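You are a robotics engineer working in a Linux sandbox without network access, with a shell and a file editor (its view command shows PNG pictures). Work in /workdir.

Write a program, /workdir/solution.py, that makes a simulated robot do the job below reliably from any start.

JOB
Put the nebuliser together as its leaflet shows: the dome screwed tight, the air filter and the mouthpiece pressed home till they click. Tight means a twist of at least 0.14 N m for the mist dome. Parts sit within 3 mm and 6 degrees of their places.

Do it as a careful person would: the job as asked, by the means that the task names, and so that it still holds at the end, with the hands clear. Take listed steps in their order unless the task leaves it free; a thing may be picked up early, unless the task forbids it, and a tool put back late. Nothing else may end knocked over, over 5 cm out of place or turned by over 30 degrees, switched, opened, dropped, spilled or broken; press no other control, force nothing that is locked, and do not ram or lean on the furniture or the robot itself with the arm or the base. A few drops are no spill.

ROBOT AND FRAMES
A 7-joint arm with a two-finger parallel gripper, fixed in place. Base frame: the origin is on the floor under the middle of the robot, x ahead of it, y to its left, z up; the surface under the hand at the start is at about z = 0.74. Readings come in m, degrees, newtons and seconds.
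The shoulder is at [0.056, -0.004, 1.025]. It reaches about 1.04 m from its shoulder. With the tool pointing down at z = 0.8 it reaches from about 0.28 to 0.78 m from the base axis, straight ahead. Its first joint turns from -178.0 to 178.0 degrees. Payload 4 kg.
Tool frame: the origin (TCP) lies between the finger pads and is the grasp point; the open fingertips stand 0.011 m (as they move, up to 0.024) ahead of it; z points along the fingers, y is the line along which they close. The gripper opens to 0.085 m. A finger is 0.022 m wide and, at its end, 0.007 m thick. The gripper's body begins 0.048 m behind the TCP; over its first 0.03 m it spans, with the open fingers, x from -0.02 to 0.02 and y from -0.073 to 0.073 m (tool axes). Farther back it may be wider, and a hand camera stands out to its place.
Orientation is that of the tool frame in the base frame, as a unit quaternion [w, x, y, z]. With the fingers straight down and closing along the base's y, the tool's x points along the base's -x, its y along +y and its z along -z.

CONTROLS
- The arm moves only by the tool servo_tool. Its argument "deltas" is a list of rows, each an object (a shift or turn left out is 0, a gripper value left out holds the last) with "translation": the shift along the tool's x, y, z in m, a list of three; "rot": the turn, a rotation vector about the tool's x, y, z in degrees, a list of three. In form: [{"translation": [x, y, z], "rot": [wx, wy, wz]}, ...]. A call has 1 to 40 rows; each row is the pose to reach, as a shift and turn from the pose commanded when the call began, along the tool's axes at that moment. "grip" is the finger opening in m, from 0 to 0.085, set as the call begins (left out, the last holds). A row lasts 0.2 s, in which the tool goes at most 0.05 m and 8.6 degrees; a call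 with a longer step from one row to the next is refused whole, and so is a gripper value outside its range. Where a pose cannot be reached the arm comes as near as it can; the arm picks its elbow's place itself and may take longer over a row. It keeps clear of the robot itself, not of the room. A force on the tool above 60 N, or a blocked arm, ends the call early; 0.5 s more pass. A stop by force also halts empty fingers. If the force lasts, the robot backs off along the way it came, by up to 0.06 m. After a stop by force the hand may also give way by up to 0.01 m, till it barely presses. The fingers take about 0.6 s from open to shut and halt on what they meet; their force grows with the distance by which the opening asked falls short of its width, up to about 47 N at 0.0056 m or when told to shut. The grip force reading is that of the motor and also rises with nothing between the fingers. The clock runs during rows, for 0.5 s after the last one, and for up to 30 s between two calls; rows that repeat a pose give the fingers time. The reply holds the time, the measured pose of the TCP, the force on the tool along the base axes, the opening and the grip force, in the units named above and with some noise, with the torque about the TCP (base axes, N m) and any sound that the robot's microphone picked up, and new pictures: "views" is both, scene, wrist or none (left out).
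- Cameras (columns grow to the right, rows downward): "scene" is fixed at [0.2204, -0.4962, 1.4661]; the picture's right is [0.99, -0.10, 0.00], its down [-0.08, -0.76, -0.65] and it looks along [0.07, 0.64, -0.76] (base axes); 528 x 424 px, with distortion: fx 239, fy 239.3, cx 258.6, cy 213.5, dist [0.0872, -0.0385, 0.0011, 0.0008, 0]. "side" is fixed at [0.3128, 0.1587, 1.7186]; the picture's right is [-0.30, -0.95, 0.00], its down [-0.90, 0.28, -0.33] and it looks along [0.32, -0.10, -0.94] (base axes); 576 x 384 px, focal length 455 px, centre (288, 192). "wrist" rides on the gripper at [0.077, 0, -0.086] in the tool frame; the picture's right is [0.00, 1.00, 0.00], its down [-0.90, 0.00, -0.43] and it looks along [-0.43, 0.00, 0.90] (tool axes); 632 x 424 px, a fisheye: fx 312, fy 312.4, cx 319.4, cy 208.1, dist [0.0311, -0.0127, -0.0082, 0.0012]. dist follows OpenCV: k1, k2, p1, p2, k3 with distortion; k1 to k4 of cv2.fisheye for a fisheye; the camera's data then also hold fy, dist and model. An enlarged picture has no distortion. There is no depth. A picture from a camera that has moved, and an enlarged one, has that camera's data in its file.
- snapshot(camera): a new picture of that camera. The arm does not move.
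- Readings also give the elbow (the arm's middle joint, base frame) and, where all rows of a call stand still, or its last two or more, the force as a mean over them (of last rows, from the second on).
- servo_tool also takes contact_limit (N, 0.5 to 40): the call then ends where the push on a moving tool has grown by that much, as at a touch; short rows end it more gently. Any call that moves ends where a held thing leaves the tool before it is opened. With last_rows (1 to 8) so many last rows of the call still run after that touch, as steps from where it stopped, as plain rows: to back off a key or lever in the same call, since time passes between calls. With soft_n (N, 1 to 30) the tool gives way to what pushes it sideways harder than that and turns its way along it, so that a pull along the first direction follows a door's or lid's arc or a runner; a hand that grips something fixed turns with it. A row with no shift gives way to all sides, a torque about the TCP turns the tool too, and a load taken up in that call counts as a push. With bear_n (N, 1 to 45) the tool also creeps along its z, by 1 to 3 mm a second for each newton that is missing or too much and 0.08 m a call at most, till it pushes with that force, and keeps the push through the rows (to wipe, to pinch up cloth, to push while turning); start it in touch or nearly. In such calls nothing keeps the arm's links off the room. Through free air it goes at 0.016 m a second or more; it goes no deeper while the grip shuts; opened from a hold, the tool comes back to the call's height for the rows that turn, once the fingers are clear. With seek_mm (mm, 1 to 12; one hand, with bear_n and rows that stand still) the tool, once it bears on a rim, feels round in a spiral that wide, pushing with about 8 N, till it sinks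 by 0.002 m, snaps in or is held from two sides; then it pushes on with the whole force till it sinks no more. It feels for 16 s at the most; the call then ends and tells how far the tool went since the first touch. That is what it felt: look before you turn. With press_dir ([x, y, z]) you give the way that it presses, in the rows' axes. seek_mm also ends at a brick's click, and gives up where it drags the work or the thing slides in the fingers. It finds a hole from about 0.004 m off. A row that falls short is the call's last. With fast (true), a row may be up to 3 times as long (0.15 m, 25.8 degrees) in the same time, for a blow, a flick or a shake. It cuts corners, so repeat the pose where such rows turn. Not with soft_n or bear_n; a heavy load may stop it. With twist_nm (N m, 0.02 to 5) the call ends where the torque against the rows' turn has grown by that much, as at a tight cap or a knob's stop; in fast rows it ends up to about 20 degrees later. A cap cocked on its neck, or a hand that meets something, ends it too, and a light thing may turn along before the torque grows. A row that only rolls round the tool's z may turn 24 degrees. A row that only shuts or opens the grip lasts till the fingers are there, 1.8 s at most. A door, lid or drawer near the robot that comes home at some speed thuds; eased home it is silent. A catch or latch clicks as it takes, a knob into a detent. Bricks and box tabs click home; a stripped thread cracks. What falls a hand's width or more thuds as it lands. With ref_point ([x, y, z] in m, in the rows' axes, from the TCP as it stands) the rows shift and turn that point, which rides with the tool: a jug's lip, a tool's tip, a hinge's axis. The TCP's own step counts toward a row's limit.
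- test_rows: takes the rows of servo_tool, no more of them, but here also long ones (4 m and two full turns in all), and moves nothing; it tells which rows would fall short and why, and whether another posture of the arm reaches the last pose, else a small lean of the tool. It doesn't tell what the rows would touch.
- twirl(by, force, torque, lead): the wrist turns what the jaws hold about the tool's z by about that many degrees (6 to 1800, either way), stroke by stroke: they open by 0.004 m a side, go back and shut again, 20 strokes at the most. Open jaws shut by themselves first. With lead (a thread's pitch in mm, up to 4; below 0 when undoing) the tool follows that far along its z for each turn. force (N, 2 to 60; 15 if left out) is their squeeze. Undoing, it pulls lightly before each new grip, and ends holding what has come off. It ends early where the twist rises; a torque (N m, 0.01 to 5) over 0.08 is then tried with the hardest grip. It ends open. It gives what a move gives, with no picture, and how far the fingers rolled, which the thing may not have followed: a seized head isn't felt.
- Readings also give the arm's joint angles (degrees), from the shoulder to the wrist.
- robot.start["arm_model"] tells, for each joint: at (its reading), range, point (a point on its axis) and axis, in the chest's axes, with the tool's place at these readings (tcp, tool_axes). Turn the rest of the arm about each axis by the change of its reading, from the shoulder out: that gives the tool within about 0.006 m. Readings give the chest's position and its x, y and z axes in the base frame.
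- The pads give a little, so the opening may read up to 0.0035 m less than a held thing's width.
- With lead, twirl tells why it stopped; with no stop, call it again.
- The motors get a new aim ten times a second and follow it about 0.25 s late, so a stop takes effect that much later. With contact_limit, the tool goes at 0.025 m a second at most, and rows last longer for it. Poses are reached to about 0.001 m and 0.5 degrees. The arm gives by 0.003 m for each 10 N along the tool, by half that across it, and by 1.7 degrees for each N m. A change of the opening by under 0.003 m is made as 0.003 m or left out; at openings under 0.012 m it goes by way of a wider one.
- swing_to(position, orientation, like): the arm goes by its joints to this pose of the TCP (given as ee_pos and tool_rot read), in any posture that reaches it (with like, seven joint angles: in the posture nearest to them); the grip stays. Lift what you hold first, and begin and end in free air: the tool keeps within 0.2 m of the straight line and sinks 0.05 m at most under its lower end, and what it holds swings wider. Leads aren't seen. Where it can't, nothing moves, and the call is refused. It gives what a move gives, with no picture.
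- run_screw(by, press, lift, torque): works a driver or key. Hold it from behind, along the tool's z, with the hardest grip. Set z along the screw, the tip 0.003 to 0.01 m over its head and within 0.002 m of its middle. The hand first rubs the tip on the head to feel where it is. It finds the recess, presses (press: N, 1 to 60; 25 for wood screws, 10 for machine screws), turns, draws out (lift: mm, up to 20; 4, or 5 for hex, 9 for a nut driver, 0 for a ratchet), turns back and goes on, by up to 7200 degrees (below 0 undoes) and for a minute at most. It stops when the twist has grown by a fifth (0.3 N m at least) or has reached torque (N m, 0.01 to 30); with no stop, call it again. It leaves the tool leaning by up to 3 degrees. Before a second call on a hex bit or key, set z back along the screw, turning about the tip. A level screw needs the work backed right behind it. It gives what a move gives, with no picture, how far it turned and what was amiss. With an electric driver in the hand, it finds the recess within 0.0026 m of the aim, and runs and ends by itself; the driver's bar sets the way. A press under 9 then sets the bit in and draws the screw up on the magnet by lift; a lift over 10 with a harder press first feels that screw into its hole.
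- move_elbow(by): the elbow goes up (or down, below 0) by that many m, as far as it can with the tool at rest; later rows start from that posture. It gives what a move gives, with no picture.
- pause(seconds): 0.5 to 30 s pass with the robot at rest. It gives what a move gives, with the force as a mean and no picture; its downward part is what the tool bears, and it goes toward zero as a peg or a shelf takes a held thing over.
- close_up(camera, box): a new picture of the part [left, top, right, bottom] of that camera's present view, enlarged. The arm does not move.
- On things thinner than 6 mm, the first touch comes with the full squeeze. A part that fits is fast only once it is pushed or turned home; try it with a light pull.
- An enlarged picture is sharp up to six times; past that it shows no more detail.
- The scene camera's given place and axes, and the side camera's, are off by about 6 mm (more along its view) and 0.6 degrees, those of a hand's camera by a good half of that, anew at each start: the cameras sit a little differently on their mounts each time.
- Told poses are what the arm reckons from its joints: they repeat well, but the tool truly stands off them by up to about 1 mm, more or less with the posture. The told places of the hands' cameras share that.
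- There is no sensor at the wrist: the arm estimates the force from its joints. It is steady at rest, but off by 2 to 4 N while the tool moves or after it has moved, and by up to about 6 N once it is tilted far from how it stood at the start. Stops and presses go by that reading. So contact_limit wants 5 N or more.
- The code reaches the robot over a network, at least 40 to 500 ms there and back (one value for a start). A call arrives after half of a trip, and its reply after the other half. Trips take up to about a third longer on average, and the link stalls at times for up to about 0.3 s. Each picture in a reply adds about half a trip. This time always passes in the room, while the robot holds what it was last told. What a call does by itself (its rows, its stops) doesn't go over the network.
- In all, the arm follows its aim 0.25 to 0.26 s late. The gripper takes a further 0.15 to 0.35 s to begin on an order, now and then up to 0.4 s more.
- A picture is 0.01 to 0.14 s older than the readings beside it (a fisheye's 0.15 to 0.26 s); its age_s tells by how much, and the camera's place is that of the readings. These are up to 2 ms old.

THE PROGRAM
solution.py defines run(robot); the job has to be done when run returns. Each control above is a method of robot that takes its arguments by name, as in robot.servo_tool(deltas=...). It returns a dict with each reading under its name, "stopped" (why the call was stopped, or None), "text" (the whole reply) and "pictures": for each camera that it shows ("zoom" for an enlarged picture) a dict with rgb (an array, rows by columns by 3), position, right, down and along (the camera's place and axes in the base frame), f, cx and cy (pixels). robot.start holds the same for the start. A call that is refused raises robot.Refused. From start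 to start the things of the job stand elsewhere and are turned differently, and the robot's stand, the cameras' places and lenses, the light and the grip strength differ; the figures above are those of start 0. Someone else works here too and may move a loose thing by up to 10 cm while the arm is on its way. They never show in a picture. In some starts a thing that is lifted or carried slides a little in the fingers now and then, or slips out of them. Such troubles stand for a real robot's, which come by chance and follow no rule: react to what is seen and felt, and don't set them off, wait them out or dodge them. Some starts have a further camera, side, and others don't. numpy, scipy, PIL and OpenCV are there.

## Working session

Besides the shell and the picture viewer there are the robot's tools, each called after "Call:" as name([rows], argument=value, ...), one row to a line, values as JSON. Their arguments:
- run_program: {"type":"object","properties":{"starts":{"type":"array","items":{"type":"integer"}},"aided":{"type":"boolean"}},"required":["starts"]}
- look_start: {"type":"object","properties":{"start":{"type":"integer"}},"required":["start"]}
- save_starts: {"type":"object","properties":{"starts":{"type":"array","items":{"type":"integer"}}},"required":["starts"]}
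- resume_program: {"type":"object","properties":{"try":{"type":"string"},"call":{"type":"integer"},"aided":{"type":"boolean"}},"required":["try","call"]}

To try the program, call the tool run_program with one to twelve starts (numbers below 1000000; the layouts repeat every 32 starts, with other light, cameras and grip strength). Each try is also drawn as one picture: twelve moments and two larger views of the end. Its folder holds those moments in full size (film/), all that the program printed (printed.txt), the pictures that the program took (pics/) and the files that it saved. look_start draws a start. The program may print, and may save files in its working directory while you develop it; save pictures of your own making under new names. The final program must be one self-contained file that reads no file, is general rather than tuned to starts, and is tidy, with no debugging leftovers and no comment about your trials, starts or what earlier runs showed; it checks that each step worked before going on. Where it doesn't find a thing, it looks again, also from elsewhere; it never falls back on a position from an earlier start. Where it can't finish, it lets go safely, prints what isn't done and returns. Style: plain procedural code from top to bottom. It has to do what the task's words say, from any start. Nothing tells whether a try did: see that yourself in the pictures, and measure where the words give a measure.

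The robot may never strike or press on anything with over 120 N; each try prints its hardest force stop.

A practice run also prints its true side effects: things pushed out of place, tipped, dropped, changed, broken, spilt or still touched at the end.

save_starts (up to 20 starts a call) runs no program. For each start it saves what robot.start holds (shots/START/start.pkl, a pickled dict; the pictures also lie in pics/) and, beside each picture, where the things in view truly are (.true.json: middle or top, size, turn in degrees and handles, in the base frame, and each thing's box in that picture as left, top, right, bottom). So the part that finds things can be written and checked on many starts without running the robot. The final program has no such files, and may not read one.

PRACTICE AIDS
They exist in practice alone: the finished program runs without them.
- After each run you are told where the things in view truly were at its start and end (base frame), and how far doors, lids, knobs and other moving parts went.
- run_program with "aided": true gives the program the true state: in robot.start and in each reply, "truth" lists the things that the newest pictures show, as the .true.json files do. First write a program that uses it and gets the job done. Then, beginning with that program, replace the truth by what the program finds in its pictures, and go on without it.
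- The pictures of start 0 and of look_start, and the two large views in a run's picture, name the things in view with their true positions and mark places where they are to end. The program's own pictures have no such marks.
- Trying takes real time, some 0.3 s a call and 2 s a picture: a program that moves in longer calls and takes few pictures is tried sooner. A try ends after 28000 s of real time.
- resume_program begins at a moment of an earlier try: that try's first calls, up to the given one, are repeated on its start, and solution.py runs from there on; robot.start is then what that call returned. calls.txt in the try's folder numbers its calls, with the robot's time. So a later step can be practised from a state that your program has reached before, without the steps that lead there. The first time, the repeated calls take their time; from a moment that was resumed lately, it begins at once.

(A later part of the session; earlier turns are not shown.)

```bash
cd /workdir; cat src/a_shapes.py src/b_vision.py
```

```text
"""Assemble the nebuliser: air filter, medicine cup, mist baffle, mist dome, mouthpiece.

Things are found by fitting their outlines to close-ups of the hand camera. Grasps and
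paths are chosen against a height map of all that was found. Poses are 4 x 4 matrices in
the base frame; shapes are written in mm, all else is in m and degrees.
"""
import cv2
import numpy as np
from scipy.spatial.transform import Rotation

MM = 0.001
X, Y, Z = np.eye(3)


# ---------------------------------------------------------------- geometry

def shift(vector):
    pose = np.eye(4)
    pose[:3, 3] = vector
    return pose


def turn(rotation_vector):
    pose = np.eye(4)
    pose[:3, :3] = Rotation.from_rotvec(rotation_vector, degrees=True).as_matrix()
    return pose


def turn_of(pose):
    return Rotation.from_matrix(pose[..., :3, :3]).as_rotvec(degrees=True)


def place(pose, points):
    """The points under a pose, or under each of a stack of poses."""
    if pose.ndim == 2:
        return points @ pose[:3, :3].T + pose[:3, 3]
    return points @ pose[:, :3, :3].transpose(0, 2, 1) + pose[:, None, :3, 3]


def unit(vectors):
    return vectors / (np.linalg.norm(vectors, axis=-1, keepdims=True) + 1e-12)


def angle(a, b):
    return np.degrees(np.arccos(np.clip((unit(a) * unit(b)).sum(-1), -1, 1)))


def turn_onto(a, b):
    """The smallest turn that takes direction a to direction b."""
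    return turn(unit(np.cross(a, b) + 1e-9 * Y) * angle(a, b))


def span(low, high, step):
    return np.linspace(low, high, int(np.ceil(abs(high - low) / step)) + 1)


def grid(*axes):
    return np.stack(np.meshgrid(*axes, indexing="ij"), -1).reshape(-1, len(axes))


inverse = np.linalg.inv


# ---------------------------------------------------------------- shapes

def lathe(profile, colours, rims, frame=np.eye(4)):
    """A turned piece: (radius, height) points, a colour letter for each stretch between
    them, and the points that show as a rim."""
    piece = {"cones": [], "edges": [], "skin": [], "paint": []}
    for (r0, z0), (r1, z1), colour in zip(profile, profile[1:], colours):
        piece["cones"].append((frame, np.array([r0, z0, r1, z1]) * MM))
        count = int(np.hypot(r1 - r0, z1 - z0) / 3) + 1
        for share in (np.arange(count) + 0.5) / count:
            points = place(frame, ring(r0 + (r1 - r0) * share, z0 + (z1 - z0) * share, 3)[1:] * MM)
            piece["skin"] += list(points)
            piece["paint"] += [colour] * len(points)
    for index in rims:
        points = place(frame, ring(*profile[index], 1.5) * MM)
        piece["edges"] += list(zip(points, points[1:]))
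    return piece


def ring(radius, height, step):
    around = span(0, 2 * np.pi, step / max(radius, step))
    return np.c_[radius * np.cos(around), radius * np.sin(around), height + 0 * around]


def lines(corners, step=2):
    """Sharp edges that run from corner to corner."""
    corners = np.array(corners, float)
    edges = []
    for a, b in zip(corners, corners[1:]):
        points = (a + (b - a) * span(0, 1, step / np.linalg.norm(b - a))[:, None]) * MM
        edges += list(zip(points, points[1:]))
    return {"edges": edges}


def rectangle(x0, x1, y0, y1, height):
    return [(x0, y0, height), (x1, y0, height), (x1, y1, height), (x0, y1, height), (x0, y0, height)]


def patch(points, colour):
    return {"skin": list(points * MM), "paint": [colour] * len(points)}


def shape(*pieces, **facts):
    def gather(key):
        return [item for piece in pieces for item in piece.get(key, [])]

    edges = np.array(gather("edges"))
    skin = np.array(gather("skin")).reshape(-1, 3)
    hull = np.r_[skin, edges[:, 0]]
    return dict(facts, edge=edges.mean(1), tangent=unit(edges[:, 1] - edges[:, 0]), skin=skin, hull=hull,
                paint=np.array(gather("paint")), middle=(hull.min(0) + hull.max(0)) / 2,
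                size=np.linalg.norm(np.ptp(hull, axis=0)) / 2,
                frames=np.array([frame for frame, _ in gather("cones")]).reshape(-1, 4, 4),
                cones=np.array([cone for _, cone in gather("cones")]).reshape(-1, 4))


def leaning(polar, heading=0):
    """A direction so many degrees off the z axis."""
    return (turn(Z * heading) @ turn(Y * polar))[:3, 2]


def bend(degrees):
    """The frame on the mouthpiece's centre line so far round its bend."""
    return shift(np.array([0, -13.7, 28.15]) * MM) @ turn(X * degrees) @ shift(Y * 13.7 * MM)


def casing_outline():
    corners = [ring(16, 70, 2.1)[quarter * 12:quarter * 12 + 13] + (79 * x, 49 * y, 0)
               for quarter, (x, y) in enumerate([(1, 1), (-1, 1), (-1, -1), (1, -1)])]
    return np.concatenate(corners + [corners[0][:1]])


def on_board(points):
    """Points of the leaflet's page, which leans back from its foot."""
    return place(turn(X * 60), np.array(points, float)) + (0, 0, 4)


COLLAR = np.array([-40, 5, 0]) * MM
PORT = np.array([58, 26, 0]) * MM
CASING = np.array([[(-96, -56, 0), (96, 56, 70)], [(-86, -66, 0), (86, 66, 70)]]) * MM
SIDES = [leaning(96), leaning(96, 180)]

SHAPES = {
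    "nebuliser": shape(
        lines(casing_outline()), lines(rectangle(27, 77, -47, -17, 70)),
        lathe([(26, 70), (26, 82), (22.3, 82), (22.3, 60)], "---", [1, 2], shift(COLLAR)),
        lathe([(10.5, 70)], "", [0], shift(PORT)),
        patch(grid(span(-84, 84, 3), span(-63, 63, 3), [70]), "-"),
        patch(grid(span(-93, 93, 3), span(-54, 54, 3), [70]), "-"),
        patch(casing_outline() * (1, 1, 0), "-"),
        rests=[Z], round=False),
    "leaflet": shape(
        lines(on_board(rectangle(-210, 210, 0, 297, 0)), 6),
        patch(on_board(grid(span(-210, 210, 3), span(0, 297, 4), [0])), "-"),
        patch(grid(span(-210, 210, 3), span(150, 200, 3), [262]), "-"), patch(np.zeros((1, 3)), "-"),
        rests=[Z], round=False),
    "peg": shape(
        lines(rectangle(-35, 35, -35, 35, 12)),
        lathe([(8.4, 12), (8.4, 23), (7.9, 23.7), (0, 24)], "ooo", [0, 2]),
        patch(grid(span(-34, 34, 3), span(-34, 34, 3), [12]), "o"), patch(np.zeros((1, 3)), "-"),
        rests=[Z], round=False),
    "air filter": shape(
        lathe([(0, 0), (9.6, 0), (9.6, 14), (13.6, 14), (13.6, 26.5), (13.1, 27.6), (0, 28)],
              "--bbbb", [1, 3, 5]),
        rests=[Z, -Z, X], round=True),
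    "medicine cup": shape(
        lathe([(0, 0), (14.8, 0), (20.6, 26), (25, 26), (25, 28), (21, 28), (21, 40), (18.3, 40),
               (12.5, 2), (0, 2)], "-ggggggg-", [1, 3, 4, 6, 7]),
        rests=[Z, -Z, leaning(68.6)], round=True),
    "mist baffle": shape(
        lathe([(0, 0), (16, 0), (18.6, 7), (22, 7), (22, 9), (15, 9), (11, 9), (6.4, 9), (6.4, 26.8),
               (5.8, 27.9), (0, 28.3)], "yyyyy-yyyy", [1, 3, 4, 5, 6, 9]),
        rests=[Z, leaning(130)], round=True),
    "mist dome": shape(
        lathe([(26.5, 16), (26.5, 0), (29.3, 0), (29.3, 16), (29, 16), (29, 51.5), (13.5, 65), (9.6, 65),
               (9.6, 81.3), (0, 82)], "bbb------", [1, 2, 3, 5, 8]),
        rests=[Z, X], round=True),
    "mouthpiece": shape(
        lathe([(0, 17), (9.7, 17), (9.7, 0), (12.9, 0), (12.9, 20), (11.5, 20), (11.5, 29.5)],
              "--wwww", [2, 3, 4]),
        *[lathe([(11.5, -2.6), (11.5, 2.6)], "w", [], bend(degrees)) for degrees in (11.75, 23.5, 35.25)],
        lathe([(11.5, -1.4), (11.5, 21), (12.6, 21), (12.6, 24.4), (8.5, 24.4), (8.5, 8), (0, 8)],
              "wwww--", [2, 3, 4], bend(47)),
        rests=[Z] + SIDES, round=False,
        leans=[leaning(polar, side + roll) for side in (0, 180)
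               for polar, roll in ((65, 0), (125, 0), (100, 35), (100, -35), (125, 50), (125, -50))]),
}


def fingertips(opening):
    """How far the fingertips stand ahead of the TCP."""
    return np.sqrt(0.05715 ** 2 - (opening / 2 - 0.006) ** 2) - 0.03367


def finger_boxes(opening):
    """Both fingers as boxes (lower and upper corner) in the tool frame."""
    boxes = np.array([[(-11, 0, -37.5), (11, 8, 0)], [(-13, 6, -30), (13, 15, -18)],
                      [(-14, 6, -40), (14, 23, -30)], [(-20, 1, -58), (20, 31, -40)]]) * MM
    boxes = boxes + (0, opening / 2, fingertips(opening))
    return np.r_[boxes, np.sort(boxes * (1, -1, 1), axis=1)]


def pad_edges(opening):
    """The edges of the finger pads that the hand camera sees."""
    pieces = []
    for side in (1, -1):
        edges = [[(11, 1.53, -36), (11, 1.53, -6)], [(11, 6.57, -36), (11, 6.57, -6)],
                 [(11, 1.8, -37.36), (11, 6.3, -37.36)], [(9.57, 0.5, -1.43), (9.57, 6, -1.43)],
                 [(-11, 0, -36), (-11, 0, -6)], [(-10, 0, -37.36), (10, 0, -37.36)]]
        for edge in edges:
            corners = np.add(edge, (0, opening / 2 / MM, fingertips(opening) / MM))
            pieces.append(lines(corners * (1, side, 1), 1))
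    return shape(*pieces)


# ---------------------------------------------------------------- vision

MOUNT = shift((0.077, 0, -0.0857)) @ turn(Y * -25.5) @ turn(Z * 90)
HUES = {"b": (-0.48, 0.39), "g": (-0.45, -0.23), "y": (0.26, -0.85), "o": (0.24, -0.31), "w": (0, 0.01)}

TABLE = 0.74

world = {}


def make_view(picture, tool_place, opening):
    """A close-up with its edge slopes and the pose of the tool when it was taken."""
    told = np.c_[picture["right"], picture["down"], picture["along"]]
    tool = shift(tool_place)
    tool[:3, :3] = Rotation.from_matrix(told @ MOUNT[:3, :3].T).as_matrix()
    return softened({"light": np.log(picture["rgb"].astype(np.float32) + 8), "tool": tool, "opening": opening,
                     "f": picture["f"], "centre": np.array([picture["cx"], picture["cy"]])}, 1)


def softened(view, blur):
    light = cv2.GaussianBlur(view["light"], (0, 0), blur)
    return dict(view, light=light, du=cv2.Sobel(light, -1, 1, 0, scale=blur / 8),
                dv=cv2.Sobel(light, -1, 0, 1, scale=blur / 8))


def camera(view):
    return view["tool"] @ world["mount"]


def project(view, points):
    seen = place(inverse(camera(view)), points)
    return seen[:, :2] / np.maximum(seen[:, 2:], 1e-3) * view["f"] + view["centre"]


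def disc(size):
    return cv2.getStructuringElement(cv2.MORPH_ELLIPSE, (size, size))


def sample(image, pixels):
    pixels = pixels.astype(np.float32)
    return cv2.remap(image, pixels[..., 0], pixels[..., 1], cv2.INTER_LINEAR)


def hidden(thing, points, eye):
    """Which points of a shape the shape itself hides from the eye (in its own frame)."""
    frames = inverse(thing["frames"])
    x, y, z = place(frames, points).T
    dx, dy, dz = (unit(eye - points) @ frames[:, :3, :3].transpose(0, 2, 1)).T
    r0, z0, r1, z1 = thing["cones"].T
    flare = (r1 - r0) / (z1 - z0 + 1e-6)
    radius, growth = r0 + flare * (z - z0), flare * dz
    a, b, c = dx * dx + dy * dy - growth ** 2, x * dx + y * dy - radius * growth, x * x + y * y - radius ** 2
    root = np.sqrt(np.maximum(b * b - a * c, 0))
    covered = np.zeros(len(points), bool)
    for distance in ((root - b) / a, (-root - b) / a):
        share = (z + distance * dz - z0) / (z1 - z0 + 1e-6)
        covered |= ((root > 0) & (distance > 1.5 * MM) & (share > 0) & (share < 1)).any(1)
    return covered


def behind(boxes, frame, points, eye):
    """Which points these boxes, given in a frame, hide from the eye."""
    start = place(inverse(frame), points)[:, None, None]
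    passes = np.sort((boxes - start) / (place(inverse(frame), eye) - start + 1e-9), axis=2)
    return (np.maximum(passes[:, :, 0].max(2), 0) < passes[:, :, 1].min(2)).any(1)


def in_sight(view, thing, points):
    """Which points of a thing are in the picture and not behind a finger or another thing."""
    pixels = project(view, points)
    shown = (pixels > 2).all(1) & (pixels < np.array(view["light"].shape[1::-1]) - 3).all(1)
    if "shape" in view:
        return shown
    eye = camera(view)[:3, 3]
    shown &= ~behind(finger_boxes(view["opening"] + 2 * MM), view["tool"], points, eye)
    for name, pose in world["poses"].items():
        other = SHAPES[name]
        if other is thing or name == "leaflet" or not (np.abs(points - pose[:3, 3]) < 0.2).all(1).any():
            continue
        if name == "nebuliser":
            shown &= ~behind(CASING, pose, points, eye)
        shown &= ~hidden(other, place(inverse(pose), points), place(inverse(pose), eye))
    return shown


def outline(thing, pose, eye):
    """Points and directions of the rims and silhouettes that show from the eye."""
    eye = place(inverse(pose), eye)
    points, tangents = [thing["edge"]], [thing["tangent"]]
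    for frame, (r0, z0, r1, z1) in zip(thing["frames"], thing["cones"]):
        if z1 - z0 < MM:
            continue
        x, y, z = place(inverse(frame), eye)
        grazing = (r0 + (r1 - r0) * (z - z0) / (z1 - z0)) / np.hypot(x, y)
        if abs(grazing) < 1:
            count = int((z1 - z0) / 1.5 / MM) + 1
            for around in np.arctan2(y, x) + np.arccos(grazing) * np.array([1, -1]):
                a, b = place(frame, np.array([r0, r1])[:, None] * (np.cos(around), np.sin(around), 0)
                             + np.outer([z0, z1], Z))
                points.append(a + np.outer((np.arange(count) + 0.5) / count, b - a))
                tangents.append(np.tile(unit(b - a), (count, 1)))
    points, tangents = np.concatenate(points), np.concatenate(tangents)
    shown = ~hidden(thing, points, eye)
    return place(pose, points[shown]), tangents[shown] @ pose[:3, :3].T


def painted(thing, pose, eye):
    """Some points of known colour that show from the eye, and their colour letters."""
    chosen = np.flatnonzero(thing["paint"] != "-")
    chosen = chosen[::len(chosen) // 100 + 1]
    chosen = chosen[~hidden(thing, thing["skin"][chosen], place(inverse(pose), eye))]
    return place(pose, thing["skin"][chosen]), thing["paint"][chosen]


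def likeness(light, colour):
    """From 0 to 1, how near pixels are to a colour, with the table taken as grey."""
    light = light - world["grey"]
    hue = light[..., [0, 2]] - light[..., 1:2]
    wanted = np.array(HUES[colour], np.float32)
    depth = np.clip(hue @ wanted / (wanted @ wanted), 0.75, 2)
    miss = ((hue - depth[..., None] * wanted) ** 2).sum(-1)
    return np.exp(-miss / 0.04) * np.clip((light.max(-1) + 1.3) / 0.5, 0, 1)


def edge_strength(view, pixels, normals):
    """The picture's slope across each normal, where it runs that way, at rows of pixels."""
    du, dv = sample(view["du"], pixels), sample(view["dv"], pixels)
    nu, nv = normals[:, :1, None], normals[:, 1:, None]
    across = np.linalg.norm(du * nu + dv * nv, axis=2)
    return across, across > 2.5 * np.linalg.norm(du * nv - dv * nu, axis=2)


def nearest_edges(view, points, tangents, reach):
    """For outline points: the direction that moves each across its edge in the picture,
    how far that way the best edge lies, and how clear that edge is."""
    lens = camera(view)
    pixels = project(view, points)
    normals = unit(project(view, points + 0.1 * MM * tangents) - pixels)[:, ::-1] * (1, -1)
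    pixel = np.median(place(inverse(lens), points)[:, 2]) / view["f"]
    reach = max(reach / pixel, 1.5)
    steps = np.arange(-int(reach) - 1, int(reach) + 1.1, 0.5)
    slope, aligned = edge_strength(view, pixels[:, None] + normals[:, None] * steps[:, None], normals)
    before, here, after = slope[:, :-2], slope[:, 1:-1], slope[:, 2:]
    clear = (here >= before) & (here > after) & aligned[:, 1:-1] & (here > 0.008)
    clear = clear * here / (here + 0.02)
    best = np.arange(len(points)), (clear * np.exp(-(steps[1:-1] / reach) ** 2)).argmax(1)
    fine = 0.25 * (before - after) / np.minimum(before - 2 * here + after, -1e-9)
    ways = np.c_[normals, -(normals * (pixels - view["centre"])).sum(1) / view["f"]] @ lens[:3, :3].T
    return ways, (steps[1:-1][best[1]] + np.clip(fine[best], -0.5, 0.5)) * pixel, clear[best]


def votes_for(view, thing, pose, moves):
    """How well the outline lies on the picture's edges after each of these shifts."""
    points, tangents = (values[::3] for values in outline(thing, pose, camera(view)[:3, 3]))
    normals = unit(project(view, points + 0.1 * MM * tangents) - project(view, points))[:, ::-1] * (1, -1)
    pixels = project(view, (points[:, None] + moves).reshape(-1, 3)).reshape(len(points), -1, 2)
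    slope, aligned = edge_strength(view, pixels, normals)
    return (aligned * slope / (slope + 0.02)).mean(0)


def slide(view, thing, pose, reach):
    """The pose moved level to where its outline lies best."""
    steps = np.linspace(-reach, reach, 31)
    moves = grid(steps, steps, [0])
    votes = votes_for(view, thing, pose, moves).reshape(31, 31)
    return shift(moves[cv2.GaussianBlur(votes, (0, 0), 1).argmax()]) @ pose


def fit(views, thing, pose, slack, reach=3 * MM, floor=None, axes=np.eye(3), prior=None):
    """Fit a shape's pose to views. slack says how far it may shift (mm) and turn (degrees)
    from the prior along the axes; with floor its lowest point stays at that height."""
    prior = pose if prior is None else prior
    stiffness = np.kron(np.eye(2), axes.T) / np.r_[np.multiply(slack[:3], MM), np.radians(slack[3:])][:, None]
    for reach in np.geomspace(reach, 0.5 * MM, 6):
        pivot = place(pose, thing["middle"])
        rows, gaps, weights = [np.zeros((0, 6))], [[]], [[]]
        for view in views:
            points, tangents = outline(view.get("shape", thing), pose, camera(view)[:3, 3])
            shown = in_sight(view, thing, points)
            if shown.any():
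                ways, gap, clear = nearest_edges(view, points[shown], tangents[shown], reach)
                rows.append(np.c_[ways, np.cross(points[shown] - pivot, ways)])
                gaps.append(gap)
                weights.append(clear)
        rows, gaps, weights = map(np.concatenate, (rows, gaps, weights))
        ties = stiffness
        strain = stiffness @ np.r_[place(prior, thing["middle"]) - pivot,
                                   np.radians(turn_of(prior @ inverse(pose)))]
        if floor is not None:
            hull = place(pose, thing["hull"])
            foot = hull[hull[:, 2] < hull[:, 2].min() + 0.5 * MM].mean(0)
            ties = np.r_[ties, [np.r_[Z, np.cross(foot - pivot, Z)] / (0.2 * MM)]]
            strain = np.r_[strain, (floor - hull[:, 2].min()) / (0.2 * MM)]
        step = np.zeros(6)
        for softness in (1, 0.5, 0.3, 0.3):
            trust = weights / (1 + ((gaps - rows @ step) / (softness * reach)) ** 2) / (0.6 * MM) ** 2
            step = np.linalg.solve((rows.T * trust) @ rows + ties.T @ ties,
                                   (rows.T * trust) @ gaps + ties.T @ strain)
        pose = shift(pivot + step[:3]) @ turn(np.degrees(step[3:])) @ shift(-pivot) @ pose
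    return pose


def agreement(view, thing, pose):
    """From 0 to 1, how well a view shows the shape in this pose, in outline and in colour."""
    eye = camera(view)[:3, 3]
    points, tangents = outline(thing, pose, eye)
    shown = in_sight(view, thing, points)
    if shown.sum() < 20:
        return 0.0
    _, _, clear = nearest_edges(view, points[shown], tangents[shown], 0.4 * MM)
    score = np.minimum(clear * 2, 1).sum() / max(shown.sum(), 0.5 * len(points))
    points, colours = painted(thing, pose, eye)
    shown = in_sight(view, thing, points)
    if shown.any():
        light = sample(view["light"], project(view, points[shown])[None])[0]
        alike = np.concatenate([likeness(light[colours[shown] == colour], colour) for colour in set(colours)])
        score *= min(alike.mean() / 0.6, 1)
    return float(score)


def resting(thing, up, heading, spot, floor):
    """The pose with the shape's direction up pointing upward and its middle over the spot."""
    pose = turn(Z * heading) @ turn_onto(up, Z)
    middle = place(pose, thing["middle"])
    return shift((*(spot[:2] - middle[:2]), floor - place(pose, thing["hull"])[:, 2].min())) @ pose


def settle(views, thing, pose, floor, reach=3 * MM):
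    """Fit a thing that rests at this height."""
    standing = abs(pose[2, 2]) > 0.9999
    lean = 1e-4 if standing else 4 if thing["round"] else 15
    return fit(views, thing, pose, (20, 20, 20, lean, lean, 30), reach, floor)


def plan_view(view, centre, count, cell, height):
    """The view as it falls on a level square of count x count cells, and where it does."""
    steps = (np.arange(count) - count // 2) * cell
    points = grid(centre[0] + steps, centre[1] + steps, [height])
    pixels = project(view, points).reshape(count, count, 2)
    blur = 0.4 * np.linalg.norm(pixels[count // 2 + 1, count // 2] - pixels[count // 2, count // 2])
    light = sample(cv2.GaussianBlur(view["light"], (0, 0), max(blur, 0.1)), pixels)
    return light, pixels


def uncovered(view, names):
    """A mask of the pixels that neither the fingers nor these things cover."""
    mask = np.zeros(view["light"].shape[:2], np.uint8)
    mask[4:-4, 4:-4] = 1
    solids = [place(view["tool"], grid(*box.T)) for box in finger_boxes(view["opening"])]
    for name in names:
        points = place(world["poses"][name], SHAPES[name]["hull"][::7])
        solids.append(np.r_[points, points * (1, 1, 0) + Z * TABLE])
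    for points in solids:
        cv2.fillConvexPoly(mask, cv2.convexHull(project(view, points).clip(-9999, 9999).astype(np.int32)), 0)
    return mask


def best_first(scored):
    return sorted(scored, key=lambda item: -item[0])


def guesses(view, name, ups, centre, radius, floor, covered):
    """Rough poses of a thing that rests within radius of centre with one of these sides up."""
    thing = SHAPES[name]
    cell = max(2 * MM, thing["size"] / 40)
    margin = int(1.6 * thing["size"] / cell) + 2
    count = 2 * int(radius / cell) + 1
    height = floor + thing["middle"][2]
    light, pixels = plan_view(view, centre, 2 * (count + 2 * margin) - 1, cell / 2, height)
    free = sample(uncovered(view, covered).astype(np.float32), pixels)
    dx, dy = (cv2.Sobel(light, -1, *order, scale=1 / 8) for order in ((0, 1), (1, 0)))
    maps = {}
    for sector in range(8):
        c, s = np.cos(sector * np.pi / 8), np.sin(sector * np.pi / 8)
        slope = np.maximum(np.linalg.norm(dy * c - dx * s, axis=2) - 2 * np.linalg.norm(dx * c + dy * s, axis=2), 0)
        maps[sector] = cv2.dilate((free * slope / (slope + 0.03)).astype(np.float32), np.ones((3, 3)))
    clutter = cv2.blur(np.mean(list(maps.values()), 0), (5, 5))
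    maps = {sector: strength - clutter for sector, strength in maps.items()}
    maps.update({colour: 0.5 * free * likeness(light, colour) for colour in set(thing["paint"]) - {"-"}})
    if "w" in maps:
        maps["w"] *= np.minimum(cv2.morphologyEx(light.mean(2), cv2.MORPH_TOPHAT, disc(31)) / 0.15, 1)
    maps = {key: cv2.blur(value.astype(np.float32), (3, 3))[::2, ::2].copy() for key, value in maps.items()}

    eye = camera(view)[:3, 3]

    def flatten(points):
        flat = eye[:2] + (points[:, :2] - eye[:2]) * (eye[2] - height) / (eye[2] - points[:, 2:])
        return (flat - centre[:2]) / cell

    peaks = []
    for up in ups:
        step = 360 if thing["round"] and abs(up[2]) > 0.99 else min(15, int(0.7 / thing["size"]))
        tried = []
        for heading in range(0, 360, step):
            pose = resting(thing, up, heading, centre, floor)
            points, tangents = (values[::2] for values in outline(thing, pose, eye))
            along = flatten(points + MM * tangents) - flatten(points)
            sectors = np.round(np.arctan2(along[:, 1], along[:, 0]) * 8 / np.pi).astype(int) % 8
            votes = np.zeros((count, count), np.float32)
            for points, keys in ((points, sectors), painted(thing, pose, eye)):
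                cells = np.round(flatten(points)).astype(int).clip(-margin, margin) + margin
                for (i, j), key in zip(cells, keys):
                    votes += maps[key][i:i + count, j:j + count] / np.float32(len(keys))
            offset = (np.array(np.unravel_index(votes.argmax(), votes.shape)) - count // 2) * cell
            tried.append((votes.max(), shift((*offset, 0)) @ pose))
        peaks += best_first(tried)[:3]
    return [slide(view, thing, pose, 3 * cell) for _, pose in best_first(peaks)[:14]]


def score(views, name, pose):
    return np.mean([agreement(view, SHAPES[name], pose) for view in views])


def search(views, name, centre, radius, floor, thorough=True):
    """Look for a thing resting within radius of centre. Gives (score, pose), best first."""
    thing = SHAPES[name]
    ups = thing["rests"] + (thing.get("leans", []) if thorough else [])
    covered = [other for other in ("leaflet", "nebuliser") if other in world["poses"] and other != name]
    found = []
    for view in views:
        for pose in guesses(view, name, ups, centre, radius, floor, covered if floor == TABLE else []):
            pose = settle(views, thing, pose, floor, 4 * MM)
            found.append((score(views, name, pose), pose))
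    found = best_first(found)
    poses = [settle(views, thing, pose, floor) for _, pose in found[:3]]
    return best_first(found + [(score(views, name, pose), pose) for pose in poses])


def search_leaflet(view):
    """The leaflet stands at the back of the table and faces the robot. Gives (score, pose)."""
    leaflet = SHAPES["leaflet"]
    soft = softened(view, 3)
    moves = grid(span(0.55, 1.0, 0.006), span(-0.25, 0.25, 0.006), [TABLE])
    peaks = []
    for heading in span(-120, -60, 2.5):
        pose = shift((0.8, 0, 0)) @ turn(Z * heading)
        votes = votes_for(soft, leaflet, shift(Z * TABLE) @ pose, moves - (0.8, 0, TABLE))
        peaks.append((votes.max(), shift(moves[votes.argmax()]) @ turn(Z * heading)))
    pose = settle([view], leaflet, max(peaks, key=lambda peak: peak[0])[1], TABLE, 8 * MM)
    return max(peak[0] for peak in peaks), pose


def plain_table(views):
    """A map of the cells in which some view shows bare table."""
    points = grid(*[corner + (np.arange(count) + 0.5) * CELL for corner, count in zip(MAP_CORNER, MAP_SIZE)],
                  [TABLE])
    plain = np.zeros(MAP_SIZE, bool)
    for view in views:
        soft = softened(view, 2)
        smooth = np.hypot(soft["du"], soft["dv"]).max(2) < 0.03
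        bare = smooth & (likeness(soft["light"], "w") > 0.4) & (uncovered(view, []) > 0)
        plain |= sample(bare.astype(np.float32), project(view, points).reshape(*MAP_SIZE, 2)) > 0.9
    return plain


def calibrate(views):
    """Find where the hand camera truly sits, from close-ups of the finger pads."""
    world["mount"] = MOUNT
    views = [dict(view, tool=np.eye(4), shape=pad_edges(view["opening"])) for view in views]
    moves = grid(span(-7, 7, 0.5), span(-7, 7, 0.5), span(-12, 12, 1)) @ MOUNT[:3, :3].T * MM
    votes = sum(votes_for(view, view["shape"], np.eye(4), moves) for view in views)
    error = fit(views, views[0]["shape"], shift(moves[votes.argmax()]), (9, 9, 9, 0.25, 0.25, 0.25), MM)
    world["mount"] = inverse(error) @ MOUNT
```

```bash
cd /workdir; cat src/c_plan.py
```

```text
# ---------------------------------------------------------------- planning

SHOULDER = np.array([0.057, 0, 1.025])
DOWN = np.diag([1.0, -1, -1, 1])
CELL = 2 * MM
MAP_CORNER = np.array([0.1, -0.8])
MAP_SIZE = (500, 750)
GAPS = (8 * MM, 4 * MM)


def end_to_end(degrees):
    """The hold across both ends of the mouthpiece, closing along this tangent of its bend."""
    frame = bend(degrees) @ turn(Y * 90) @ turn(Z * 90)
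    hull = place(inverse(frame), SHAPES["mouthpiece"]["hull"])
    ends = hull[[hull[:, 1].argmin(), hull[:, 1].argmax()]]
    return frame @ shift(ends.mean(0)), -5, 5, np.ptp(ends[:, 1]) / MM, 180, 4 + abs(degrees - 23.5) / 10


# Where the pads may close: a frame, the stretch of its z axis and the width there (mm),
# the step of the turns round that axis, and a cost.
HOLDS = {
    "air filter": [(np.eye(4), 14, 27, 27.2, 15, 0)],
    "medicine cup": [(np.eye(4), 28, 40, 42, 15, 0)],
    "mist baffle": [(np.eye(4), 9, 27, 12.8, 15, 0), (np.eye(4), 7, 9, 44, 15, 3)],
    "mist dome": [(np.eye(4), 0, 51, 58.6, 15, 0), (np.eye(4), 65, 81, 19.2, 15, 2)],
    "mouthpiece": [(np.eye(4), 0, 20, 25.8, 15, 0), (bend(47), 0, 24, 24.6, 15, 0.5),
                   *[end_to_end(23.5 + degrees) for degrees in (-14, -7, 0, 7, 14)]],
}


def solid(boxes, step):
    """Points on the faces of boxes."""
    faces = []
    for low, high in boxes:
        points = grid(*[span(a, b, step) for a, b in zip(low, high)])
        faces.append(points[(np.isclose(points, low) | np.isclose(points, high)).any(1)])
    return np.concatenate(faces)


BODY = np.concatenate([solid([[(-20, -70, -90), (20, 70, -48)], [(56, -21, -107), (98, 21, -65)],
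                              [(30, -46, -175), (72, 46, -135)]], 14),
                       *[ring(41 if z > -135 else 47, z, 15) for z in span(-64, -360, 16)]]) * MM


def fingers(width, gap):
    """Points on the fingers as they close by gap a side onto a width."""
    boxes = finger_boxes(width)
    boxes[:4, 1, 1] += gap
    boxes[4:, 0, 1] -= gap
    return np.r_[solid(boxes[[0, 4]], 5.5 * MM), solid(np.delete(boxes, [0, 4], 0), 9 * MM)]


def cells(points):
    index = ((points[..., :2] - MAP_CORNER) / CELL).astype(int)
    return index[..., 0].clip(0, MAP_SIZE[0] - 1), index[..., 1].clip(0, MAP_SIZE[1] - 1)


def map_heights(without=None):
    """Height maps of all known things, grown by margins (mm). Beyond the surveyed part of
    the table everything counts as tall."""
    heights = np.full(MAP_SIZE, TABLE + 0.27, np.float32)
    (x0, x1), (y0, y1) = cells(np.array([(0, -0.7), (1.04, 0.52)]))
    heights[x0:x1, y0:y1] = TABLE
    for name, pose in world["poses"].items():
        if name != without:
            points = place(pose, SHAPES[name]["hull"])
            np.maximum.at(heights, cells(points), points[:, 2])
    world["heights"] = {margin: cv2.dilate(heights, disc(margin + 1)) for margin in (2, 6, 12, 26)}


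def clearance(tools, points, margin):
    """For each tool pose, the least height of its points over the map."""
    lowest = [np.zeros(0)]
    for start in range(0, len(tools), 200):
        placed = place(tools[start:start + 200], points)
        lowest.append((placed[..., 2] - world["heights"][margin][cells(placed)]).min(1))
    return np.concatenate(lowest)


def tightness(tools, width, back):
    """For open fingers going in to each pose from so far back: 0 with room to spare,
    1 with little room, 2 with none."""
    levels = np.full(len(tools), 2)
    chosen = np.arange(len(tools))
    for level, finger_margin, body_margin in ((1, 2, 6), (0, 6, 12)):
        for points, margin, over in ((fingers(width, GAPS[level]), finger_margin, 1.5 * MM),
                                     (BODY, body_margin, body_margin * MM)):
            for share in (0, 0.5, 1):
                chosen = chosen[clearance(tools[chosen], points - Z * share * back, margin) > over]
        levels[chosen] = level
    return levels


def arm_at(tools):
    """Wrist and elbow for tool poses, with the elbow as high as it goes."""
    wrist = tools[..., :3, 3] - 0.3095 * tools[..., :3, 2]
    reach = wrist - SHOULDER
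    length = np.linalg.norm(reach, axis=-1, keepdims=True)
    cosine = np.clip((0.3143 ** 2 + length ** 2 - 0.4208 ** 2) / (2 * 0.3143 * length), -1, 1)
    under = np.cross(unit(np.cross(Z, reach)), unit(reach))
    return wrist, wrist - 0.3143 * (unit(reach) * cosine + under * np.sqrt(1 - cosine ** 2))


def awkwardness(tools):
    """How near the arm comes to the ends of its joints; 10 and more is too near, or too low."""
    wrist, elbow = arm_at(tools)
    length, side = np.linalg.norm(wrist - SHOULDER, axis=-1), unit(np.cross(Z, wrist - SHOULDER))
    hinge, bent = np.cross(wrist - elbow, tools[..., :3, 2]), angle(wrist - elbow, tools[..., :3, 2])
    strains = np.array([(length - 0.62) / 0.105, (0.36 - length) / 0.11, (bent - 85) / 27, (35 - bent) / 25,
                        (angle(hinge, side) - 60) / 70, (angle(hinge, -tools[..., :3, 1]) - 40) / 120])
    forearm = np.array([wrist + share * (elbow - wrist) + aside * side
                        for share in (0.2, 0.35, 0.5) for aside in (-0.04, 0, 0.04)])
    low = (forearm[..., 2] < world["heights"][26][cells(forearm)] + 0.06).any(0)
    return (np.maximum(strains, 0) ** 2).sum(0) + 10 * (strains > 1).sum(0) + 10 * low


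def tilt_of(tools):
    return angle(tools[..., :3, 2], -Z)


def load_of(name, grasp):
    return place(inverse(grasp), SHAPES[name]["hull"][::5])


def way_back(name, grasp, width):
    """How far back from a grasp the fingertips are clear of the whole part."""
    return max(fingertips(width) - load_of(name, grasp)[:, 2].min() + 20 * MM, 45 * MM)


def raised(tools, opening, load=np.zeros((0, 3))):
    """The tool poses, lifted so that hand and load pass well over everything."""
    tools = np.array(tools)
    points = np.r_[BODY, solid(finger_boxes(opening), 20 * MM), load]
    tools[:, 2, 3] += np.maximum(22 * MM - clearance(tools, points, 26), 0)
    return tools


def route(start, end, opening, load=np.zeros((0, 3))):
    """Tool poses from start to end: straight up, over all that stands between, straight down."""
    ends = []
    for tool in (start, end):
        lean = turn_onto(-Z, tool[:3, 2])
        ends.append(np.r_[tool[:3, 3], turn_of(lean), turn_of(inverse(lean) @ tool @ DOWN)[2]])
    options = []
    for winding in (-360, 0, 360):
        change = ends[1] - ends[0] + np.eye(7)[6] * winding
        steps = max(np.linalg.norm(change[:3]) / 0.025, np.linalg.norm(change[3:]) / 6, 1)
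        tools = np.array([shift(between[:3]) @ turn(between[3:6]) @ turn(Z * between[6]) @ DOWN
                          for between in ends[0] + np.outer(span(0, 1, 1 / steps), change)])
        options.append((-awkwardness(tools).max() - steps / 20, tools))
    tools = raised(best_first(options)[0][1], opening, load)
    heights = tools[:, 2, 3]
    tools[:, 2, 3] = np.minimum(np.maximum.accumulate(heights), np.maximum.accumulate(heights[::-1])[::-1])
    return np.array([start, tools[0], *tools, tools[-1], end])


def grasps(name, pose, aim, hold):
    """The ways of taking a part by one hold that suit both its pose and the aim, as (cost, grasp)."""
    frame, low, high, width, spin_step, hold_cost = hold
    tip = fingertips(width * MM)
    corners = np.concatenate([grid(*box.T) for box in finger_boxes(width * MM + 2 * GAPS[0])])
    corners += Z * (tip - corners[:, 2].max())
    spots = grid(span(-20, 20, 2), [0], span(-36, 16, 1.5)) * MM + Z * tip
    stretch = np.outer(span(low, high, 1) - (low + high) / 2, Z) * MM
    middle = frame @ shift(Z * MM * (low + high) / 2)
    found = []
    for spin, lean in grid(range(0, 360, spin_step), range(-180, 180, 5)):
        centred = middle @ turn(Z * spin) @ turn(Y * lean) @ DOWN
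        ends = np.array([pose, aim["poses"][0]]) @ centred
        tilts = tilt_of(ends)
        if tilts[0] > 70 or tilts[1] > aim["steepest"] or abs(ends[0, 2, 1]) > 0.5:
            continue
        line = place(DOWN @ turn(Y * -lean), stretch) + spots[:, None] - Z * tip
        on_pad = (np.abs(line[..., 0]) < 9.6 * MM) & (np.abs(line[..., 2] + 18.5 * MM) < 17 * MM)
        cover = on_pad.sum(1) / min(len(stretch), 22)
        off_centre = (line[..., 0] * on_pad).sum(1) / np.maximum(on_pad.sum(1), 1) / (8 * MM)
        costs = (hold_cost + 3 * np.maximum(1 - cover, 0) + off_centre ** 2 + ((tilts / 55) ** 2).sum()
                 + 8 * ends[0, 2, 1] ** 2 + ((spots[:, 2] - tip + 14 * MM) / (40 * MM)) ** 2)
        hull = place(inverse(centred), SHAPES[name]["hull"][::2])
        fits = (cover > 0.35) & (hull[:, 2].min() + spots[:, 2] > -44 * MM)
        for end, floor in zip(ends, (TABLE, aim["floor"])):
            fits &= place(end, corners)[:, 2].min() - spots @ end[2, :3] > floor + 2 * MM
        chosen = np.flatnonzero(fits)
        x, _, z = (hull[np.abs(hull[:, 1]) > (width / 2 + 0.4) * MM, None] + spots[chosen]).T
        struck = (np.abs(x) < 13 * MM) & (z < tip + 1.5 * MM) | (np.abs(x) < 22 * MM) & (z < tip - 38 * MM)
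        chosen = chosen[~struck.any(1)]
        chosen = chosen[np.argsort(costs[chosen])]
        _, firsts = np.unique(spots[chosen] // (4 * MM), axis=0, return_index=True)
        found += [(costs[index], centred @ shift(-spots[index])) for index in chosen[np.sort(firsts)[:5]]]
    return sorted(found, key=lambda option: option[0])[:1200]


def placings(name, aim, options, width):
    """For (cost, grasp) options, the best pairs with the aim's poses, as (cost, grasp, pose, gap)."""
    tools = aim["poses"] @ np.array([grasp for _, grasp in options])[:, None]
    strain = awkwardness(tools) + awkwardness(shift(Z * 0.05) @ tools)
    costs = np.array([cost for cost, _ in options])[:, None] + aim["costs"] + strain / 2
    order = np.argsort(costs, axis=None)
    order = order[strain.flat[order] < 10][:2000]
    back = max(way_back(name, grasp, width) for _, grasp in options)
    found = []
    for start in range(0, len(order), 200):
        rows, columns = np.unravel_index(order[start:start + 200], costs.shape)
        for row, column, level in zip(rows, columns, tightness(tools[rows, columns], width, back)):
            if level < 2:
                found.append((costs[row, column] + level, options[row][1], aim["poses"][column], GAPS[level]))
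        if len(found) > 100:
            break
    return sorted(found, key=lambda item: item[0])


def moves(name, pose, aim):
    """Ways to bring a part from its pose to the aim, best first, as (cost, grasp, width, end pose)."""
    found = []
    for hold in HOLDS[name]:
        width = hold[3] * MM
        options = grasps(name, pose, aim, hold)
        if not options:
            continue
        tools = pose @ np.array([grasp for _, grasp in options])
        back = max(way_back(name, grasp, width) for _, grasp in options)
        strain = awkwardness(tools) + awkwardness(tools @ shift(-Z * back))
        levels = np.full(len(tools), 2)
        levels[strain < 10] = tightness(tools[strain < 10], width, back)
        options = [(cost + effort / 2 + 1.5 * level, grasp)
                   for (cost, grasp), effort, level in zip(options, strain, levels) if level < 2]
        if options:
            options = sorted(options, key=lambda option: option[0])[:150]
            found += [(cost, grasp, width, end) for cost, grasp, end, _ in placings(name, aim, options, width)]
    return sorted(found, key=lambda item: item[0])


def table_aim(name, up):
    """The aim of putting a part on a bare place of the table with this side up."""
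    thing = SHAPES[name]
    bare = (world["plain"] & (world["heights"][2] < TABLE + MM)).astype(np.uint8)
    room = cv2.distanceTransform(bare, cv2.DIST_L2, 5) * CELL
    spots = grid(span(0.35, 0.75, 0.01), span(-0.4, 0.4, 0.01))
    needed = np.linalg.norm(place(resting(thing, up, 0, Z, TABLE), thing["hull"])[:, :2], axis=1).max() + 0.012
    spots = spots[(room[cells(spots)] > needed) & (np.abs(np.linalg.norm(spots, axis=1) - 0.58) < 0.13)]
    poses, costs = [], []
    for _ in range(8):
        if len(spots):
            spot = spots[room[cells(spots)].argmax()]
            for heading in range(0, 360, 15):
                pose = resting(thing, up, heading, spot, TABLE)
                # A part that lies across the arm's reach is the easiest to stand up later.
                radial = abs(pose[:2, 2] @ unit(spot))
                poses.append(pose)
                costs.append(max(needed + 0.05 - room[cells(spot)], 0) * 40 + 8 * radial ** 2)
            spots = spots[np.linalg.norm(spots - spot, axis=1) > 0.06]
    return {"poses": np.array(poses), "costs": np.array(costs), "floor": TABLE, "steepest": 75, "home": False}


def viewpoints(spot, taken):
    """Tool poses from which to look closely at a spot, best first, apart from the views taken."""
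    sight = leaning(-13)
    tools, sights, costs = [], [], []
    for heading, lean, roll, distance in grid(range(0, 360, 45), (0, 15, 30, 45), (-70, 0, 70), (0.24, 0.32)):
        tool = (turn_onto(X, spot * (1, 1, 0)) @ turn(Z * heading) @ turn(Y * lean)
                @ turn(Z * (roll - heading)) @ DOWN)
        sights.append(tool[:3, :3] @ sight)
        tools.append(shift(spot - place(tool, MOUNT[:3, 3] + distance * sight)) @ tool)
        costs.append(distance * 10 + (angle(sights[-1], -Z) / 30) ** 2 + abs(roll) / 200)
    tools, sights = np.array(tools), np.array(sights)
    rays = spot - sights[:, None] * span(0.04, 0.2, 0.01)[:, None]
    costs += awkwardness(tools) + 3 * (rays[..., 2] < world["heights"][12][cells(rays)]).any(1)
    costs += 20 * (raised(tools, 0.085)[:, 2, 3] > tools[:, 2, 3])
    for view in taken:
        costs += np.maximum(30 - angle(sights, spot - camera(view)[:3, 3]), 0) / 4
    return tools[np.argsort(costs)[:12]]
```

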